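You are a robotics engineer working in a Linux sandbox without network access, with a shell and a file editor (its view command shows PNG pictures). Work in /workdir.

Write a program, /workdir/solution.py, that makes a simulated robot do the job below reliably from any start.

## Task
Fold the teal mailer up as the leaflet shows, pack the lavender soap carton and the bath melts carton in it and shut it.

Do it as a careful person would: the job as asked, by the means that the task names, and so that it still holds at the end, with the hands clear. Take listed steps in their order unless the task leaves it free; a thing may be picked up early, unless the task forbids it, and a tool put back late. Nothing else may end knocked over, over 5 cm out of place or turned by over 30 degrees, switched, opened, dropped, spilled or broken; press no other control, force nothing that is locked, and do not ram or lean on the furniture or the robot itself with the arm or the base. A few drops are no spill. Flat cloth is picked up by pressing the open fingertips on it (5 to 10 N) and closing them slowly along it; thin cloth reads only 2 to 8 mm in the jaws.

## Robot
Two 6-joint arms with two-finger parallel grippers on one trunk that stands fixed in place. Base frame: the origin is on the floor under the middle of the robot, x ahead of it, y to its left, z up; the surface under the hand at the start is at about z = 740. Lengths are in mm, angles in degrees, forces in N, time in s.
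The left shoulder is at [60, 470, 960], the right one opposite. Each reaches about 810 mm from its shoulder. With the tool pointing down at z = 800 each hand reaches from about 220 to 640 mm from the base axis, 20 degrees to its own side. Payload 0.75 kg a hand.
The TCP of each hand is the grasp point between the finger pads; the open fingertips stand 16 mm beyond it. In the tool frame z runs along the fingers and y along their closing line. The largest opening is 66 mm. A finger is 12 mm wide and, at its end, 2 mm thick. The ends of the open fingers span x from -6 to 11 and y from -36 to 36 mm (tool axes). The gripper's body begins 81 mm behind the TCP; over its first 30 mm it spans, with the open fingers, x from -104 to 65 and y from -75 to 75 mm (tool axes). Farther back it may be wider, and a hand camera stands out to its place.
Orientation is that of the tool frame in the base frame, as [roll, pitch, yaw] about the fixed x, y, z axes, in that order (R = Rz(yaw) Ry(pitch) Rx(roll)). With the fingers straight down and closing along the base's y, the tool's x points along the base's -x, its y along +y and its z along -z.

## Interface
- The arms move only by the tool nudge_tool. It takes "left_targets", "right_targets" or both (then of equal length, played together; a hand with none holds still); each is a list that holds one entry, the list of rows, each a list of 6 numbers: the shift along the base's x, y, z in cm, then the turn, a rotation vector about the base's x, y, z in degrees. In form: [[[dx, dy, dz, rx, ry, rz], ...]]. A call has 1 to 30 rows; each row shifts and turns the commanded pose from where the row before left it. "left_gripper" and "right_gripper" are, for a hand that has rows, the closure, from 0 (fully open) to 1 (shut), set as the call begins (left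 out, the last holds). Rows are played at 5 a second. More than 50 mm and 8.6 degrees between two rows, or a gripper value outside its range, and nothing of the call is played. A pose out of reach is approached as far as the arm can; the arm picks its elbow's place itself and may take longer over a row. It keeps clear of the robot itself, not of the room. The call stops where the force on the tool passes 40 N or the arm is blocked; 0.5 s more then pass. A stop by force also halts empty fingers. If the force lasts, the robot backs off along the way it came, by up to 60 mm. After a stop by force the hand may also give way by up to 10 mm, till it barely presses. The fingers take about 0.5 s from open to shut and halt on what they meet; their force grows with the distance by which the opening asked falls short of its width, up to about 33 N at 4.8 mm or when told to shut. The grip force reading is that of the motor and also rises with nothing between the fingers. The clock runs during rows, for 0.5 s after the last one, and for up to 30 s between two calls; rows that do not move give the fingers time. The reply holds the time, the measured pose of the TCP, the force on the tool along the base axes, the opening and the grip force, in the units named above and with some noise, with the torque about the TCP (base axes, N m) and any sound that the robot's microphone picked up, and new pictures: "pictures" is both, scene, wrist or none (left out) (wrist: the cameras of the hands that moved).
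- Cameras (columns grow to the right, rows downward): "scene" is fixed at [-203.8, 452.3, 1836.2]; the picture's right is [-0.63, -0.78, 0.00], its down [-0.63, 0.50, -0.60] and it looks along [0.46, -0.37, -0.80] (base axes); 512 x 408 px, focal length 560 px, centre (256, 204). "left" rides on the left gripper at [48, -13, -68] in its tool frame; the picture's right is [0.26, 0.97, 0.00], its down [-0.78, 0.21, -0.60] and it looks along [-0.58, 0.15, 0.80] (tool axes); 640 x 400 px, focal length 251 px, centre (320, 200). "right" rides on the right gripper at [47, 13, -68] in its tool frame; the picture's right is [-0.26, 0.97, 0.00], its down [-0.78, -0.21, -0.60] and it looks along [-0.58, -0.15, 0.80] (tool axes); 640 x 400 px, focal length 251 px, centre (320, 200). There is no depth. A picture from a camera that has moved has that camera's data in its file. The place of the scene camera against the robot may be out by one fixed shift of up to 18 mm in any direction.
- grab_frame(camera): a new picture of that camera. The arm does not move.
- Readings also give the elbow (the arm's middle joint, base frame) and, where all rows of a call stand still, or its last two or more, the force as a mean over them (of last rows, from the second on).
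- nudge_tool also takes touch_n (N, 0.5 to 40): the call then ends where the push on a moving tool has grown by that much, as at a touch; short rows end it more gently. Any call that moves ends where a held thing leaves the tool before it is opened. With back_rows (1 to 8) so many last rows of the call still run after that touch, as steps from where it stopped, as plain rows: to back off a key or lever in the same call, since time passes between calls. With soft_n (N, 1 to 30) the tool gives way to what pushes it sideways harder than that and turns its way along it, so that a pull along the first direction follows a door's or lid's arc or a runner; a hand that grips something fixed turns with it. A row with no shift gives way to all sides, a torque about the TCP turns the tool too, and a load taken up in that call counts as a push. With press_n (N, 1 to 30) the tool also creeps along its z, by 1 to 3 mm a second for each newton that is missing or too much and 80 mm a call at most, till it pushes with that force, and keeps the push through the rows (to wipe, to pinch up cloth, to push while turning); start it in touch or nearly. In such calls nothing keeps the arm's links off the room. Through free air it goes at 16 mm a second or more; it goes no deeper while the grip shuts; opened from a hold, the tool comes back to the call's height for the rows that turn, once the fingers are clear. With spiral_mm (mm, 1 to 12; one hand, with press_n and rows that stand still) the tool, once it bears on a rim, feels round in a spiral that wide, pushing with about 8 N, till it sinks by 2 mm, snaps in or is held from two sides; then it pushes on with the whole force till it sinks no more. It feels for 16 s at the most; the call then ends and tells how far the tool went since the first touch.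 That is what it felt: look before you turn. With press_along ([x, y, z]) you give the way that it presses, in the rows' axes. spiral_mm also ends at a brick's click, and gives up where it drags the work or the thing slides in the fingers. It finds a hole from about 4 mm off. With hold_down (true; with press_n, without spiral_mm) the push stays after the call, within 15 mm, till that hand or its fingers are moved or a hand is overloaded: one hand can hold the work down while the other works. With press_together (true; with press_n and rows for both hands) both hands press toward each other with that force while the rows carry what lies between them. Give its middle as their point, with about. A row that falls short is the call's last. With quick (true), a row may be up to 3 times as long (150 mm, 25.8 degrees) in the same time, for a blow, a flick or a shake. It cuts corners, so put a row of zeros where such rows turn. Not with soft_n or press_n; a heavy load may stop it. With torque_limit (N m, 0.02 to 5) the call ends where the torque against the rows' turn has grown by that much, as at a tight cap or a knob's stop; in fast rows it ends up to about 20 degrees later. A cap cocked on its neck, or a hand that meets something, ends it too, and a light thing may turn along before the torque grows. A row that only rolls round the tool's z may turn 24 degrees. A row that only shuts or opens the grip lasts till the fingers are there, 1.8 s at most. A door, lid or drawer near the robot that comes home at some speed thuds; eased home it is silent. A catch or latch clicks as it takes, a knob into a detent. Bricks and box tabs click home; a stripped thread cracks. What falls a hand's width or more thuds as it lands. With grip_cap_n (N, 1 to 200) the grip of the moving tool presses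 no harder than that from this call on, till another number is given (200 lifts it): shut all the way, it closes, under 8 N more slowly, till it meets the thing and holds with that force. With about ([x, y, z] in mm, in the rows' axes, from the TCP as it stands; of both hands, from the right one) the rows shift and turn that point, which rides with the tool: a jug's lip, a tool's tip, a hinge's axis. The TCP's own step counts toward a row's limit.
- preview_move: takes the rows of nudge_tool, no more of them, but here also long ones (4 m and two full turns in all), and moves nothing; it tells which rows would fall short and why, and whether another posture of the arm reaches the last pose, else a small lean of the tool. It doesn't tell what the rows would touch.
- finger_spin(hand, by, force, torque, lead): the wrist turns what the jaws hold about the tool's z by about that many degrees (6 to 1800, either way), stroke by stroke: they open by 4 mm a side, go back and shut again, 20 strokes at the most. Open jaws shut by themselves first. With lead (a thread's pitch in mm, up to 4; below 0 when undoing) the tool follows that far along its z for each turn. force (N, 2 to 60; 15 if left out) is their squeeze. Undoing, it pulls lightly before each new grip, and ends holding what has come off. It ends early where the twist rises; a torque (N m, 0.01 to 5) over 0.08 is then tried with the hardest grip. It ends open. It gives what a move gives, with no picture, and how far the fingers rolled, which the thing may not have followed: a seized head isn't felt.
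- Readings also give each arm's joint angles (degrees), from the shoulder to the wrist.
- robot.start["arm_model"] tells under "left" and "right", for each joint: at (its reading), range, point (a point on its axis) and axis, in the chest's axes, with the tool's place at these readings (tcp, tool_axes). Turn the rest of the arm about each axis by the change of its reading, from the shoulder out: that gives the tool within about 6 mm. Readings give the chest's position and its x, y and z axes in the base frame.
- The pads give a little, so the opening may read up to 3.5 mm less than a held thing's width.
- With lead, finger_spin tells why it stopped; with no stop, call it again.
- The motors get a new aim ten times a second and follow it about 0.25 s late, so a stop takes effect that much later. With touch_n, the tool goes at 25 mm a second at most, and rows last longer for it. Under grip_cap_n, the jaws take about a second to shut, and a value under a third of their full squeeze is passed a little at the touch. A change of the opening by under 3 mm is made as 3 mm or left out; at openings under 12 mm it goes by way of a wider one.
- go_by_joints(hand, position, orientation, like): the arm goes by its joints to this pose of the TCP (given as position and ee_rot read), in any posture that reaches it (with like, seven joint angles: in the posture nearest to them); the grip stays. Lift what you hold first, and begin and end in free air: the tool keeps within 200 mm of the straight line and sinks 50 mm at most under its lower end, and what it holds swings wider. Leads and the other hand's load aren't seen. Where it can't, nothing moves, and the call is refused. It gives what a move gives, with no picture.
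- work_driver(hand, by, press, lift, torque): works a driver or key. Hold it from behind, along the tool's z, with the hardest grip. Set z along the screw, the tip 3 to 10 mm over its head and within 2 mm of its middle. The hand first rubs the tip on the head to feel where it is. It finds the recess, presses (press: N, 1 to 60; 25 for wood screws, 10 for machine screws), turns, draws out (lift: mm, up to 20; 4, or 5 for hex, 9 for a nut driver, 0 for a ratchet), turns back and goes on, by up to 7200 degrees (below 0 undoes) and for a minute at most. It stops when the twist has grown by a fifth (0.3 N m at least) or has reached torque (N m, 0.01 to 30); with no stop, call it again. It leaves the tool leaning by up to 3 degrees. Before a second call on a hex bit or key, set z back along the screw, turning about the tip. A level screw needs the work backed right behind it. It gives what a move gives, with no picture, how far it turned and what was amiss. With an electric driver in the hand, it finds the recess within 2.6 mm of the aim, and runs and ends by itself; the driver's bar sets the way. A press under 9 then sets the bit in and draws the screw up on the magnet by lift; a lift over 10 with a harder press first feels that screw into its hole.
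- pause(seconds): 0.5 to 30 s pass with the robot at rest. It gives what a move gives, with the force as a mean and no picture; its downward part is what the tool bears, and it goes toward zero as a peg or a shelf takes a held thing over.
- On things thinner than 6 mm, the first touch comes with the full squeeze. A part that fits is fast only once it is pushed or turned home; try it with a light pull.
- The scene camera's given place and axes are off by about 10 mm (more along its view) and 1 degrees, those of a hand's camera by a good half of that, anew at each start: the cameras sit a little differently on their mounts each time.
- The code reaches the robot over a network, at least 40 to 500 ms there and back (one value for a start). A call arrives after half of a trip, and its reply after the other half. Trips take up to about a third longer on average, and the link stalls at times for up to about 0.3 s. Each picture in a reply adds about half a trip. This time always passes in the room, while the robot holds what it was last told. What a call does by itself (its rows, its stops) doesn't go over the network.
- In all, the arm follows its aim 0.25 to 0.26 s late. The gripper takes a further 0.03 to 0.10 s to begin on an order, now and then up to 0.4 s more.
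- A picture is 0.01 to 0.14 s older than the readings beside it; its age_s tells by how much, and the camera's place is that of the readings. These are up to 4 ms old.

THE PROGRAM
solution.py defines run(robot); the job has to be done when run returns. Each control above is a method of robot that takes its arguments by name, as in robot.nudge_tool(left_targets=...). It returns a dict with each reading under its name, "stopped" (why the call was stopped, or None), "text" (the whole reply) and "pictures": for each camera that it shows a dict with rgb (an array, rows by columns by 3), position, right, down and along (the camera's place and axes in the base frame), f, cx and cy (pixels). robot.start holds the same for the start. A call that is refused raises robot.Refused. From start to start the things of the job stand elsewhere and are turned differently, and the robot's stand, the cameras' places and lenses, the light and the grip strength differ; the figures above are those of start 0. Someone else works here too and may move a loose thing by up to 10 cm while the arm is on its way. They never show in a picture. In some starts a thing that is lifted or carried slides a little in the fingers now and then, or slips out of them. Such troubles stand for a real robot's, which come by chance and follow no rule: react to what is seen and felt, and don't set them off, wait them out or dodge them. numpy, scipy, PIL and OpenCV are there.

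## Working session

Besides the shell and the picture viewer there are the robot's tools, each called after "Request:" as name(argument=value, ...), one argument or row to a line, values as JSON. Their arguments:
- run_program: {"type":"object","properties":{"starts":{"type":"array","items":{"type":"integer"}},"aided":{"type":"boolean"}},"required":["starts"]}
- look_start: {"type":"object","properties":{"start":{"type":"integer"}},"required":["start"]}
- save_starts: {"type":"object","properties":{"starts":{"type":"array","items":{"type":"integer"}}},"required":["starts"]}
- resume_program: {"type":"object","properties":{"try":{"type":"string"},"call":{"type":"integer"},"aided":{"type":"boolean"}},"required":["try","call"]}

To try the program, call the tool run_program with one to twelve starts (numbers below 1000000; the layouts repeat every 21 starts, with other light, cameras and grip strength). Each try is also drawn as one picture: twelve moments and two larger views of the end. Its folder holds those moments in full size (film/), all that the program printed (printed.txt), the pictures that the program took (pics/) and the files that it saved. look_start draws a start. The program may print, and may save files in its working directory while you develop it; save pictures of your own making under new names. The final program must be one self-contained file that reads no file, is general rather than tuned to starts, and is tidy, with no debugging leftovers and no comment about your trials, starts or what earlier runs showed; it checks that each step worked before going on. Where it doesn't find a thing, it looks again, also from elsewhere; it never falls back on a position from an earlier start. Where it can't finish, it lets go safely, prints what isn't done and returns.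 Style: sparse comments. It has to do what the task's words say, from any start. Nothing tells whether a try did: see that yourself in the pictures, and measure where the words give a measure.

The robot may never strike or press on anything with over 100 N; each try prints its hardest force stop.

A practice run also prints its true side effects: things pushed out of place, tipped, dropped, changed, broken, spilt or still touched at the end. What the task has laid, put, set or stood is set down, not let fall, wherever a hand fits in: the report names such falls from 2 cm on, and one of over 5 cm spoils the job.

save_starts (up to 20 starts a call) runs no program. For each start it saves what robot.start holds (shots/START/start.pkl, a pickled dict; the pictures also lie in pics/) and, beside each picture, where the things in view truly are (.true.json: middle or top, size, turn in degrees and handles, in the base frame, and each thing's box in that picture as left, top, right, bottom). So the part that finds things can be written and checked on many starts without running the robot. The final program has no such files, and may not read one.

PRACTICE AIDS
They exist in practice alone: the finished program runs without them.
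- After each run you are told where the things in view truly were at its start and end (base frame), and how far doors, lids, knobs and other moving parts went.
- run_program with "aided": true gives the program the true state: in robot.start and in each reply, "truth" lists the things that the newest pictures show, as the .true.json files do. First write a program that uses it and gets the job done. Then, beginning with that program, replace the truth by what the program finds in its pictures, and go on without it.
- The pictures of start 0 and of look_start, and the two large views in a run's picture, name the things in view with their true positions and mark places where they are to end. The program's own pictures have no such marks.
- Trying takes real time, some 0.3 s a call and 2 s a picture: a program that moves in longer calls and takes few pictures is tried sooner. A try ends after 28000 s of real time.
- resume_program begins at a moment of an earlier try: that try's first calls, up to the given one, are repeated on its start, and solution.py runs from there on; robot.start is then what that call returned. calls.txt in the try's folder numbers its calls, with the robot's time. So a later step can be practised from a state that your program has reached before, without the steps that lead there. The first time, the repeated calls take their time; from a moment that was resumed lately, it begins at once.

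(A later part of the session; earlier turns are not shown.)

```bash
cd /workdir && ls . src dev runs && wc -l src/*.py dev/*.py && cat src/a_kin.py src/b_arm.py
```

```text
.:
dev
pics
runs
shots
solution.py
src
start0
tmp

dev:
dbg.py
e10.py
e11.py
e12.py
e13.py
e2.py
e3.py
e4.py
e5.py
e6.py
e7.py
e8.py
e9.py
flatfit.py
kin.py
last.sh
lib0.py
load.py
mk.sh
mock.py
mont.py

runs:
003_start3
004_start3
005_start3
006_start15
006_start3
007_start15
008_start15
009_start15
009_start3
010_start15
011_start15
012_start15
013_start15
014_start15
015_start15
016_start15
017_start15
018_start15
019_start15
020_start15

src:
a_kin.py
b_arm.py
c_box.py
f_job.py
  110 src/a_kin.py
  166 src/b_arm.py
   73 src/c_box.py
  109 src/f_job.py
   89 dev/dbg.py
   17 dev/e10.py
   16 dev/e11.py
   23 dev/e12.py
   13 dev/e13.py
   20 dev/e2.py
   25 dev/e3.py
   26 dev/e4.py
   31 dev/e5.py
   30 dev/e6.py
   37 dev/e7.py
   26 dev/e8.py
   15 dev/e9.py
   58 dev/flatfit.py
   28 dev/kin.py
   52 dev/lib0.py
    3 dev/load.py
  139 dev/mock.py
   13 dev/mont.py
 1119 total
import cv2
import numpy as np
from scipy.ndimage import map_coordinates
from scipy.spatial.transform import Rotation

HANDS = ('left', 'right')
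SIDE = {'left': 1.0, 'right': -1.0}
X, Y, Z = np.eye(3)
TABLE = 740.0


class Failed(Exception):
    """A step cannot be done."""


def vec(*a):
    return np.array(a, float)


def unit(v):
    return np.asarray(v, float) / np.linalg.norm(v)


def exp_rot(w):
    a = np.sqrt(w[0] ** 2 + w[1] ** 2 + w[2] ** 2)
    if a < 1e-12:
        return np.eye(3)
    k = np.array([[0, -w[2], w[1]], [w[2], 0, -w[0]], [-w[1], w[0], 0]]) / a
    return np.eye(3) + np.sin(a) * k + (1 - np.cos(a)) * k @ k


def log_rot(R):
    w = vec(R[2, 1] - R[1, 2], R[0, 2] - R[2, 0], R[1, 0] - R[0, 1]) / 2
    s, c = np.sqrt(w @ w), (np.trace(R) - 1) / 2
    if c < -0.9:
        return Rotation.from_matrix(R).as_rotvec()
    return w * np.arctan2(s, c) / s if s > 1e-12 else w


def rot(axis, degrees):
    return exp_rot(unit(axis) * np.radians(degrees))


def cross(a, b):
    return a[..., [1, 2, 0]] * b[..., [2, 0, 1]] - a[..., [2, 0, 1]] * b[..., [1, 2, 0]]


def wrap(degrees):
    return (degrees + 180) % 360 - 180


# ---------------------------------------------------------------- arm model

Q_LOW = vec(-175, -104, 2, -175, -105, -175)
Q_HIGH = vec(175, 70, 178, 175, 126, 175)
LINKS = np.array([[0, 0, 48.05], [59.55, 0, 300], [200, 0, 0], [100, 0, 0], [104.74, 0, 0], [95, 0, 0]])
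FLANGE = np.array([[0, 0, 1], [0, 1, 0], [-1, 0, 0.0]])
MASSES = ((1, 0.8, (20, 0, 220)), (2, 0.79, (105, 0, 0)), (3, 0.32, (51, 0, 0)),
          (4, 0.41, (47, 0, 10)), (5, 0.75, (15, 0, 10)))
TIP = vec(4, 0, 16)


def chain(hand, q):
    """TCP, tool axes, and each joint's point, axis and link frame."""
    s = SIDE[hand]
    p, R = vec(60, 470 * s, 911.95), np.eye(3)
    points, axes, frames = [], [], []
    for k, sign, a, link in zip((2, 1, 1, 0, 1, 0), (-s, 1, 1, -s, 1, -s), np.radians(q - vec(0, 0, 90, 0, 0, 0)), LINKS):
        points.append(p)
        axes.append(R[:, k] * sign)
        i, j, M = (k + 1) % 3, (k + 2) % 3, np.eye(3)
        M[i, i] = M[j, j] = np.cos(a)
        M[j, i] = np.sin(sign * a)
        M[i, j] = -M[j, i]
        R = R @ M
        p = p + R @ link
        frames.append(R)
    return p, R @ FLANGE, np.array(points), np.array(axes), frames


def forward(hand, q):
    return chain(hand, q)[:2]


def jacobian(hand, q, point=(0, 0, 0)):
    p, R, points, axes, _ = chain(hand, q)
    return p, R, np.vstack([cross(axes, p + R @ point - points).T, axes.T])


def inverse(hand, p, R, q, margin=0.0, steps=40):
    """Joint angles nearest to q that give the pose, and the error left (mm)."""
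    weight = vec(1, 1, 1, 150, 150, 150)
    for _ in range(steps):
        p0, R0, J = jacobian(hand, q)
        e = np.r_[p - p0, log_rot(R @ R0.T)] * weight
        if np.abs(e).max() < 0.02:
            break
        J = J * weight[:, None]
        d = np.degrees(np.linalg.solve(J.T @ J + 20 * np.eye(6), J.T @ e))
        q = np.clip(q + d * min(1, 20 / np.abs(d).max()), Q_LOW + margin, Q_HIGH - margin)
    return q, np.abs(e).max()


def weight_torque(hand, q):
    _, _, points, axes, frames = chain(hand, q)
    torque = np.zeros(6)
    for j, mass, centre in MASSES:
        lever = points[j] + frames[j] @ centre - points[:j + 1]
        torque[:j + 1] += np.sum(axes[:j + 1] * cross(lever, -9.81e-3 * mass * Z), 1)
    return torque


# ---------------------------------------------------------------- motion

STIFFNESS = vec(1.38, 4.4, 5.1, 0.85, 1.3, 0.4)
SAG = vec(0, 0.11, 0.12, 0, 0.1, 0)
PLAY = vec(0.26, 0.15, 0.36, 0.11, 0.11, 0.28)
PLAY_LOADED = vec(0, 0.05, 0.03, 0, 0, 0)


class Arm:
    """One arm: its calibration, the pose that it is meant to have and the pose that it was told."""

    def __init__(self, hand):
        self.hand, self.side = hand, SIDE[hand]
        self.offset, self.shift, self.mount = np.zeros(6), np.zeros(3), np.zeros(6)
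        self.bias, self.slack, self.push = np.zeros(6), np.zeros(6), np.zeros(3)
        self.q = self.aim = self.told = None
        self.point = TIP

    def read(self, reply):
        h = self.hand
        q = np.delete(np.array(reply[h + '_joint angles'], float), 2)
        p, R = np.array(reply[h + '_position']), Rotation.from_euler('xyz', reply[h + '_ee_rot'], degrees=True).as_matrix()
        self.q = q + np.clip(inverse(h, p, R, q, steps=2)[0] - q, -0.07, 0.07)
        self.read_pose = p, R
        self.force = np.array(reply.get(h + '_mean force', reply[h + '_force']))
        self.width = reply[h + '_gripper_width']

    def pose(self, q=None, point=TIP):
        """True place of a point of the tool, and the tool's true axes."""
        p, R = forward(self.hand, (self.q if q is None else q) + self.offset)
        return p + self.shift + R @ point, R

    def solve(self, p, R, q, point=TIP, margin=2.0):
        q, error = inverse(self.hand, p - self.shift - R @ point, R, q + self.offset, margin)
        return q - self.offset, error

    def posture(self, way):
        """Joint angles for a waypoint, with the wrist bent down."""
        best = None
        for roll in (0, 110, -110):
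            q, error = self.solve(way.p, way.R, vec(45, 10, 100, 0, 60, roll), way.point)
            cost = 100 * error + 1000 * (q[4] < 8) + abs(q[3]) + abs(q[5]) / 2
            if error < 3 and (best is None or cost < best[0]):
                best = cost, q
        if best is None:
            raise Failed(f'the {self.hand} arm cannot reach {way.p.round()}')
        return best[1]

    def torque(self, q, push):
        return jacobian(self.hand, q, self.point)[2][:3].T @ push / 1000

    def command(self, q, push):
        """The pose to ask for so that the joints come to q, pushing with that force."""
        load, torque = weight_torque(self.hand, q), self.torque(q, push)
        q = q + self.bias - SAG * load + self.slack * (PLAY + PLAY_LOADED * np.abs(load - torque)) + torque / STIFFNESS
        return forward(self.hand, np.clip(q, Q_LOW + 0.5, Q_HIGH - 0.5))


class Way:
    """A waypoint: where a point of the tool goes, the tool's axes, and the force it pushes with."""

    def __init__(self, p=None, R=None, push=(0, 0, 0), point=TIP, q=None):
        self.p, self.R, self.push, self.point, self.q = p, R, np.array(push, float), np.array(point, float), q


class Body:
    def __init__(self, robot):
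        self.robot = robot
        self.arms = {h: Arm(h) for h in HANDS}
        self.pictures, self.heard = {}, []
        self.take(robot.start)
        for arm in self.arms.values():
            arm.aim, arm.told = arm.q, arm.read_pose

    def take(self, reply):
        self.reply = reply
        for arm in self.arms.values():
            arm.read(reply)
        return reply

    def sync(self, hand, q):
        """Go to these joint angles by an absolute order, so that the commanded pose is known."""
        arm = self.arms[hand]
        arm.slack, arm.push = np.sign(q - arm.q), np.zeros(3)
        p, R = arm.command(q, arm.push)
        self.take(self.robot.go_by_joints(hand=hand, position=p.tolist(), like=np.insert(q, 2, 0).tolist(),
                                          orientation=Rotation.from_matrix(R).as_euler('xyz', degrees=True).tolist()))
        arm.aim, arm.told = q, (p, R)

    def plan(self, paths, step, turn):
        """Joint angles and pushes, row by row, along each hand's waypoints."""
        rows = {h: [(self.arms[h].aim, self.arms[h].push)] for h in paths}
        for i in range(max(map(len, paths.values()))):
            legs, n = {}, 1
            for h, path in paths.items():
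                q0, push0 = rows[h][-1]
                way = path[i] if i < len(path) else Way(push=push0)
                p0, R0 = self.arms[h].pose(q0, way.point)
                p1, R1 = self.arms[h].pose(way.q, way.point) if way.q is not None else (way.p, way.R)
                d = np.zeros(3) if p1 is None else p1 - p0
                w = np.zeros(3) if R1 is None else log_rot(R1 @ R0.T)
                legs[h] = way, q0, push0, p0, R0, d, w
                n = max(n, np.linalg.norm(d) / step, np.degrees(np.linalg.norm(w)) / turn, np.linalg.norm(way.push - push0) / 3)
                if way.q is not None:
                    n = max(n, np.abs(way.q - q0).max() / turn, np.abs(way.q - q0)[:3].sum() * 9 / step)
            n = int(np.ceil(n - 1e-6))
            for h, (way, q0, push0, p0, R0, d, w) in legs.items():
                for t in np.arange(1, n + 1) / n:
                    last = rows[h][-1][0]
                    if way.q is not None:
                        q = q0 + (way.q - q0) * t
                    else:
                        q, error = self.arms[h].solve(p0 + d * t, exp_rot(w * t) @ R0, last, way.point)
                        if error > 3 or q[4] < 6 or np.abs(q - last).max() > 25:
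                            raise Failed(f'the {h} arm cannot reach {np.round(p0 + d * t)} ({error:.0f}, {q.round()})')
                    rows[h].append((q, push0 + (way.push - push0) * t))
        return rows

    def move(self, step=12, turn=5, grip=None, **paths):
        """Play the waypoints of one hand or both together."""
        paths = {h: p if isinstance(p, list) else [p] for h, p in paths.items()}
        plan, rows, states = self.plan(paths, step, turn), {h: [] for h in paths}, []
        told = {h: self.arms[h].told for h in paths}
        for k in range(1, len(next(iter(plan.values())))):
            legs, n = {}, 1
            for h in paths:
                arm, (q, push) = self.arms[h], plan[h][k]
                arm.point = paths[h][-1].point
                strain = arm.torque(q, push - plan[h][k - 1][1]) / STIFFNESS
                arm.slack = np.clip(arm.slack + (q - plan[h][k - 1][0] + 0.3 * strain) / 0.12, -1, 1)
                p, R = arm.command(q, push)
                legs[h] = np.r_[(p - told[h][0]) / 10, np.degrees(log_rot(R @ told[h][1].T))]
                n = max(n, np.linalg.norm(legs[h][:3]) / 4.8, np.linalg.norm(legs[h][3:]) / 8.4)
                told[h] = p, R
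            n = int(np.ceil(n))
            for h in paths:
                rows[h] += [(legs[h] / n).tolist()] * n
            states += [k] * n
        for first in range(0, len(states), 30):
            order = {h + '_targets': [rows[h][first:first + 30]] for h in paths}
            order.update({h + '_gripper': float(np.clip(1 - w / 66, 0, 1)) for h, w in (grip or {}).items()})
            reply = self.take(self.robot.nudge_tool(**order))
            if reply['stopped']:
                for h in paths:
                    arm = self.arms[h]
                    arm.aim, arm.told, arm.push, arm.slack = arm.q, arm.read_pose, np.zeros(3), np.zeros(6)
                raise Failed(reply['stopped'])
        for h in paths:
            self.arms[h].told = told[h]
            self.arms[h].aim, self.arms[h].push = plan[h][-1]

    def settle(self, *hands, within=1.0, tries=3):
        """In free air: take out what the soft joints leave between aim and place."""
        for _ in range(tries):
            off = [h for h in hands if np.linalg.norm(self.arms[h].pose()[0] - self.arms[h].pose(self.arms[h].aim)[0]) > within]
            if not off:
                return
            for h in off:
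                arm = self.arms[h]
                error = arm.aim - arm.q
                turned = (error * arm.slack < 0) & (np.abs(error) > 0.08)
                arm.slack = np.where(turned, np.sign(error), arm.slack)
                arm.bias = np.clip(arm.bias + 0.8 * error, -2, 2)
            self.move(**{h: Way() for h in off})
```

```bash
cd /workdir && cat src/c_box.py src/f_job.py dev/dbg.py dev/mk.sh dev/e12.py dev/e13.py
```

```text
# ---------------------------------------------------------------- the mailer
# Box frame: u to the right, v toward the lid, w up from the table. Outlines are those of the flat blank.

CARD = 2.8


def both(half):
    return half + [(-u, v) for u, v in half[::-1] if u]


def blank():
    """Each panel's parent, a point and the axis of its crease, and its outline."""
    panels = {
        'base': (None, (0, 0), X, both([(93.2, -56.3), (93.2, 56.3)])),
        'front': ('base', (0, -56.3), -X, both([(0, -109), (7.5, -112), (11, -119), (91, -119), (91, -56.3)])),
        'back': ('base', (0, 56.3), X, both([(91, 56.3), (91, 119.5)])),
        'lid': ('back', (0, 119.5), X, both([(82.2, 119.5), (82.2, 229.3)])),
        'tuck': ('lid', (0, 229.3), X, both([(77, 229.3), (76.5, 265), (75, 273), (71, 279), (65, 283.3), (57, 285)]))}
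    ear = [(90, 59.5), (139, 59.5), (142, 62.5), (142, 101.8), (118, 115.2), (90, 117.5)]
    wing = [(82.2, 122.5), (91, 124.2), (100, 128), (108, 133.5), (116, 141), (128, 156), (136, 170), (136, 203), (82.2, 223)]
    for hand in HANDS:
        s = -SIDE[hand]
        for name, parent, crease, outline in (
                ('outer', 'base', 93.2, [(93.2, -57.3), (156.3, -57.3), (156.3, 57.3), (93.2, 57.3)]),
                ('top', hand + ' outer', 156.3, [(156.3, -53.2), (163.2, -53.2), (163.2, 53.2), (156.3, 53.2)]),
                ('inner', hand + ' top', 163.2, [(163.2, -53), (225, -50), (225, 50), (163.2, 53)]),
                ('front ear', 'front', 90, [(u, -v) for u, v in ear[::-1]]),
                ('back ear', 'back', 90, ear),
                ('wing', 'lid', 82.2, wing)):
            panels[f'{hand} {name}'] = parent, (s * crease, 0), -s * Y, [(s * u, v) for u, v in outline[::int(s)]]
    return {n: (parent, vec(*at, CARD / 2), axis, np.array(outline, float)) for n, (parent, at, axis, outline) in panels.items()}


PANELS = blank()


class Mailer:
    """Where the mailer lies and how far each crease is folded."""

    def __init__(self, x, y, yaw, folds=()):
        self.x, self.y, self.yaw = x, y, yaw
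        self.folds = {**dict.fromkeys(PANELS, 0.0), **dict(folds)}
        self.R = rot(Z, yaw)
        self.U, self.V = self.R[:, 0], self.R[:, 1]

    def folded(self, folds):
        return Mailer(self.x, self.y, self.yaw, {**self.folds, **folds})

    def frame(self, panel):
        parent, at, axis, _ = PANELS[panel]
        if parent is None:
            return vec(self.x, self.y, TABLE), self.R
        p, R = self.frame(parent)
        turned = R @ rot(axis, self.folds[panel])
        return p + (R - turned) @ at, turned

    def at(self, u, v, w=0.0, panel='base'):
        p, R = self.frame(panel)
        return p + R @ vec(u, v, w)


def aim_tool(along, camera):
    """Tool axes with the fingers along that way and the camera's side as near as can be to the other."""
    z = unit(along)
    x = unit(camera - z * (z @ camera))
    return np.column_stack([x, cross(z, x), z])


def finger(R, toward, width):
    """Tip of the finger that stands on that side of the tool."""
    return TIP + Y * np.sign(R[:, 1] @ toward) * width / 2


# ---------------------------------------------------------------- the job

def other(hand):
    return HANDS[hand == 'left']


def sin(degrees):
    return np.sin(np.radians(degrees))


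def cos(degrees):
    return np.cos(np.radians(degrees))


class Job:
    def __init__(self, robot):
        self.robot, self.body = robot, Body(robot)
        self.arms = self.body.arms
        self.box = None

    def tool(self, hand, tilt, bearing, camera):
        """Tool axes: leaning by tilt toward the hand's own side (bearing 0), the lid (90) or the robot (-90)."""
        out = -SIDE[hand] * self.box.U
        back = sin(tilt) * (cos(bearing) * out + sin(bearing) * self.box.V) + cos(tilt) * Z
        return aim_tool(-back, cos(camera) * out + sin(camera) * self.box.V)

    def spot(self, hand, u, v, w=0.0, panel='base', folds=()):
        """A point of the mailer, with u counted toward that hand's side."""
        name = panel if panel in PANELS else f'{hand} {panel}'
        folds = {n if n in PANELS else f'{hand} {n}': a for n, a in dict(folds).items()}
        return self.box.folded(folds).at(-SIDE[hand] * u, v, w, name)

    def go(self, hand, ways, width=None, step=12):
        self.body.move(step=step, grip=None if width is None else {hand: width}, **{hand: ways})

    def wait(self, seconds):
        self.body.take(self.robot.pause(seconds=seconds))

    def travel(self, hand, way, width=None, then=()):
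        """Swing through free air to a waypoint."""
        self.body.move(step=45, turn=12, grip=None if width is None else {hand: width},
                       **{hand: [Way(q=self.arms[hand].posture(way), point=way.point), *then]})

    def withdraw(self, hand, distance=60, width=None):
        """Take the hand back along its fingers and up."""
        arm = self.arms[hand]
        p, R = arm.pose(arm.aim)
        self.go(hand, [Way(p + 8 * Z), Way(p + 8 * Z - distance * R[:, 2])], width, 25)

    def plant(self, hand, p, force, point=TIP):
        """Set a fingertip down from just above and press; gives the place where it bears."""
        arm = self.arms[hand]
        self.go(hand, Way(p + 7 * Z, point=point), step=8)
        self.body.settle(hand, within=1.5)
        for depth in (0, 2, 4, 6, 8, 11):
            self.go(hand, [Way(p - depth * Z, point=point), Way(push=-min(force, 6) * Z, point=point)], step=4)
            at = arm.pose(point=point)[0]
            if arm.force[2] > 3.5 and at[2] > p[2] - depth - 0.3:
                break
        else:
            raise Failed(f'the {hand} hand found nothing to press on')
        arm.aim = arm.solve(at, arm.pose(arm.aim)[1], arm.aim, point)[0]
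        if force > 6:
            self.go(hand, Way(push=-force * Z, point=point))
        return at

    def hold(self, hand, u, v, tilt=35, bearing=-20, camera=-20, force=16):
        """Press the mailer to the table with the shut fingers."""
        R = self.tool(hand, tilt, bearing, camera)
        p = self.spot(hand, u, v, CARD)
        self.travel(hand, Way(p + 20 * Z - 70 * R[:, 2], R), 0, [Way(p + 20 * Z)])
        self.plant(hand, p + 5 * sin(tilt) * Z, force)

    def pry(self, hand, edge, out, pivot, axis, R, angle, turn=0.0, force=4):
        """Raise a flat panel's edge: bear against it along the table, and carry it round its crease by friction."""
        width = 30
        point = finger(R, out, width) + X * np.clip(-20 * R[2, 0], -5, 5)
        self.travel(hand, Way(edge + 4 * out + 45 * Z, R, point=point), width)
        at = self.plant(hand, edge + 4 * out, 5, point)
        edge = edge + Z * (at - edge)[2] - out
        pivot = pivot + Z * (edge - pivot)[2]
        ways = [Way(edge, push=-force * out - 5 * Z, point=point), Way(push=-force * out - Z, point=point)]
        for a in np.linspace(0, angle, 6)[1:]:
            swing = rot(axis, a)
            ways.append(Way(pivot + swing @ (edge - pivot), rot(axis, turn * a) @ R, -force * swing @ out, point))
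        self.go(hand, ways, step=8)
        show(self.body, 'pried', hand)
        return ways[-1].p, swing @ out, point

    def drag(self, goal, grips, tools):
        """Slide the mailer to a new place under a fingertip of each hand."""
        start, force = self.box, 9
        for h in HANDS:
            p, R = start.at(*grips[h], CARD), tools[h]
            self.travel(h, Way(p + 20 * Z - 60 * R[:, 2], R), 0, [Way(p + 20 * Z)])
        first = {h: self.plant(h, start.at(*grips[h], CARD + 2.5), force) for h in HANDS}
        paths = {h: [] for h in HANDS}
        for t in np.linspace(0, 1, 5)[1:]:
            box = Mailer(start.x + (goal.x - start.x) * t, start.y + (goal.y - start.y) * t, start.yaw + wrap(goal.yaw - start.yaw) * t)
            for h, path in paths.items():
                p = box.at(0, 0) + box.R @ start.R.T @ (first[h] - start.at(0, 0))
                path.append(Way(p, push=force * (0.4 * unit(p - (path[-1].p if path else first[h]) + 1e-6) - Z)))
        self.body.move(step=12, **paths)
        show(self.body, 'dragged', *HANDS)
        self.body.move(**{h: Way(push=-3 * Z) for h in HANDS})
        ends = {h: self.arms[h].pose() for h in HANDS}
        self.body.move(step=25, **{h: [Way(p + 8 * Z), Way(p + 8 * Z - 60 * R[:, 2])] for h, (p, R) in ends.items()})


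import pickle, traceback
np.set_printoptions(precision=1,suppress=True,linewidth=200)
LOG=[]
def log(*a):
    open('log.txt','a').write(' '.join(str(x) for x in a)+'\n')
_take=Body.take
KNOWN=('time','left_','right_','chest','left joints','right joints')
def take(self,reply):
    _take(self,reply)
    self.n=getattr(self,'n',-1)+1
    self.T={x['name'].replace('teal mailer ',''):x for x in reply.get('truth',[])}
    extra=[l for l in reply['text'].split('\n') if not l.startswith(KNOWN)]
    if extra: log('   !',self.n,' / '.join(extra)[:260])
    return reply
Body.take=take
_move=Body.move
def move(self,*a,**k):
    _move(self,*a,**k)
    LOG.append({h:dict(q=r.q,aim=r.aim,told=r.told,push=r.push,slack=r.slack,bias=r.bias,F=r.force,T=self.reply[h+'_torque'],moved=h in k) for h,r in self.arms.items()})
Body.move=move
def short(n): return ''.join(w[0] for w in n.split()).upper()
def show(b,tag,*hands):
    m=b.T.get('teal mailer',{})
    s=' '.join(f"{h[0]}:e{ints(b.arms[h].pose()[0]-b.arms[h].pose(b.arms[h].aim)[0])} F{ints(b.arms[h].force)}" for h in hands)
    log(f"#{b.n} {b.reply['time']:.0f}s {tag} {s} |",ints(m.get('centre',[])[:2]),m.get('yaw'),m.get('tilt') or '',' '.join(f"{short(n)}={x['now']:.0f}" for n,x in sorted(b.T.items()) if 'now' in x and abs(x['now'])>1.5),b.robot.contacts() if type(b.robot).__name__=='Mock' else '')
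def tool(hand,tilt,az,roll):
    """fingers lean by tilt toward the azimuth az (deg, mirrored for left); roll 0: camera side faces back to the shoulder"""
    s=SIDE[hand]
    return rot(Z,-s*az)@rot(Y,-tilt)@rot(Z,s*roll)@np.diag([-1.,1,-1])
def run(robot):
    try: main(robot)
    except Exception: log(*[l[:150] for l in traceback.format_exc().split('\n') if l.strip(' ~^')][-7:])
    pickle.dump(LOG,open('moves.pkl','wb'))
CAL15={'left':([-0.3,-0.1,0.1,1.4,-1.2,-0.2],[-2.8,1.5,-0.7]),'right':([0.9,-0.1,0,-2.9,-0.7,2.1],[-2.9,2.7,-0.3])}
def peek(b,*cams):
    for c in cams: r=b.robot.grab_frame(camera=c); b.n+=1; b.T.update({x['name'].replace('teal mailer ',''):x for x in r.get('truth',[])})
def truth_frame(b):
    m=b.T['teal mailer']; c=vec(m['centre'][0],m['centre'][1],TABLE); R=rot(Z,m['yaw'])
    return (lambda u,v,w=0:c+R@vec(u,v,w)),R
import base64
def checkpoint(b,name,**v):
    pickle.dump(dict(t=b.reply['time'],n=b.n,arms={h:a.__dict__ for h,a in b.arms.items()},v=v),open(name+'.ck','wb')); log('CHECKPOINT',name,b.n,b.reply['time'])
def restore(robot):
    d=pickle.loads(base64.b64decode(STATE)); b=Body(robot); b.n=d['n']
    for h in HANDS: b.arms[h].__dict__.update(d['arms'][h])
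    return b,d['v']
def touch(b,h,p,point=TIP,f=4):
    a=b.arms[h]
    b.move(**{h:Way(p+12*Z,point=point)},step=8); b.settle(h,within=1)
    b.move(**{h:Way(p+5*Z,point=point)},step=3)
    f0=a.force[2]; z=a.pose(point=point)[0][2]; out=[]
    for k in np.arange(3.5,-12,-1.5):
        b.move(**{h:Way(p+k*Z,point=point)})
        z1=a.pose(point=point)[0][2]; out.append(f'{k:.0f}:{z1-p[2]:.1f}/{a.force[2]-f0:.0f}')
        if a.force[2]-f0>f and z-z1<.75: break
        z=z1
    log('touch',h,*out,a.pose(point=point)[0]-p)
    return a.pose(point=point)[0]
NAMES={'front':'front wall','back':'back wall','lid':'lid','tuck':'tuck flap'}
for h in HANDS: NAMES.update({f'{h} outer':f'{h} outer wall',f'{h} top':f'{h} wall top',f'{h} inner':f'{h} inner wall',f'{h} front ear':f'{h} front ear',f'{h} back ear':f'{h} back ear',f'{h} wing':f'{h} lid wing'})
def truth_box(b):
    m=b.T['teal mailer']
    return Mailer(m['centre'][0],m['centre'][1],m['yaw'],{k:b.T[n]['now'] for k,n in NAMES.items() if n in b.T})

def ints(v): return ','.join(str(int(round(x))) for x in v)
def snap(b,tag='',*cams,**k):
    if type(b.robot).__name__=='Mock': b.robot.draw(tag,**k)
    else: peek(b,*cams)
def begin(robot):
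    b=Body(robot)
    for h in HANDS:
        a=b.arms[h]; a.offset,a.shift=map(np.array,CAL15[h])
        b.sync(h,a.solve(vec(340,250*SIDE[h],900),tool(h,10,60,0),vec(40,10,100,0,60,0))[0])
    peek(b,'scene'); return b
def wait(b,t): b.take(b.robot.pause(seconds=t))
def job(robot):
    j=Job(robot); b=j.body
    if 'STATE' in globals():
        d=pickle.loads(base64.b64decode(STATE)); b.n=d['n']
        for h in HANDS: b.arms[h].__dict__.update(d['arms'][h])
    else:
        for h in HANDS:
            a=b.arms[h]; a.offset,a.shift=map(np.array,CAL15[h])
            b.sync(h,a.solve(vec(300,330*SIDE[h],900),tool(h,10,60,0),vec(40,10,100,0,60,0))[0])
    peek(b,'scene'); j.box=truth_box(b); return j,b
def locate(self,*a,**k): self.box=truth_box(self.body)
Job.locate=locate
cd /workdir; cat src/*.py dev/dbg.py "$1" > solution.py
[ -n "$2" ] && python3 -c "
import base64,pickle,sys
d=open('$2','rb').read(); open('solution.py','a').write('\nSTATE=%r\n'%base64.b64encode(d))"
python3 -c "import ast;ast.parse(open('solution.py').read())"
def main(robot):
    j,b=job(robot); h='right'; o='left'
    j.drag(Mailer(310,0,-90),{'left':(-70,20),'right':(70,20)},{x:j.tool(x,30,0,0) for x in HANDS}); j.locate()
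    j.hold(o,10,-12,48,8,90); show(b,'hold',o); j.locate()
    m=j.box; side=-SIDE[h]*m.U; out=unit(.35*side+.94*m.V); along=np.cross(out,Z)*np.sign(np.cross(out,Z)@side)
    R=aim_tool(-(Z+np.tan(np.radians(28))*along+np.tan(np.radians(15))*out),along)
    checkpoint(b,'held')
    p,d,pt=j.pry(h,j.spot(h,101,216),out,m.at(0,56.3),m.U,R,45,.5); j.wait(1.5); show(b,'held',h); snap(b,'pried','right','scene',az=300)
    j.go(h,[Way(p+12*d,point=pt),Way(p+20*d+100*side,point=pt)],step=20); show(b,'off',h); j.locate()
    if j.box.folds['back']<8: return
    def way(a,u,w,t=70,lid=8): return Way(j.spot(h,u,262,w,'tuck',{'back':a,'lid':lid}),j.tool(h,t,0,-90))
    j.travel(h,way(12,150,-12,62,0),0,[way(12,60,-12,62,0)]); show(b,'under',h); snap(b,'under','right',az=300)
    for a,u,w in((30,58,-8),(50,56,-8),(75,55,-8),(95,55,-8)):
        j.go(h,way(a,u,w)); show(b,f'{a} {ints(j.arms[h].q)}',h)
        if a in(95,): snap(b,str(a),'right','scene',az=300)
    j.wait(3); j.go(h,[way(75,55,-8,70,4),way(50,55,-8,70,0),way(50,150,-15,70,0)],step=20); show(b,'rel',h)
    j.withdraw(o); j.locate(); j.hold(o,150,10,40,8,90); j.locate()
    def way(a,u,s,w,t,be): return Way(j.spot(h,u,56.3+s,w,'back',{'back':a}),j.tool(h,t,be,-90))
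    j.go(h,[way(50,150,125,-25,75,15),way(50,75,125,-25,75,15)],step=25)
    for a,u,s,w,t,be in((80,55,120,-3,65,28),(105,40,115,-3,50,30),(120,30,110,-3,40,25),(138,25,110,-3,35,15)):
        j.go(h,way(a,u,s,w,t,be)); show(b,f'{a} {ints(j.arms[h].q)}',h)
    snap(b,'138','scene'); j.wait(7); show(b,'held',h); j.go(h,[way(110,40,115,-3,50,30),way(70,55,125,-3,65,28)],step=20); show(b,'rel',h); snap(b,'end','scene')
    checkpoint(b,'back')
def main(robot):
    j,b=job(robot); h='right'; m=j.box
    for tilt,side,N in ((15,0,3),(15,0,7),(30,0,5),(2,0,5),(15,28,5),(-12,0,5)):
        j.locate(); m=j.box; out=m.U
        R=aim_tool(-(Z+np.tan(np.radians(tilt))*out-np.tan(np.radians(side))*m.V),-m.V)
        log('--',tilt,side,N)
        p,d,pt=j.pry(h,j.spot(h,225,0),out,m.at(100,0),-m.V,R,9,0,N)
        o=[]
        for k in range(8):
            j.wait(.5+k*.3); s=sum(b.T[f'right {n}']['now'] for n in('outer wall','wall top','inner wall')); o.append(f"{b.reply['time']:.0f}:{s:.0f}")
            if s<4: break
        log(*o)
        j.go(h,[Way(p+10*d,point=pt),Way(p+10*d+20*Z,point=pt)],step=20)
```

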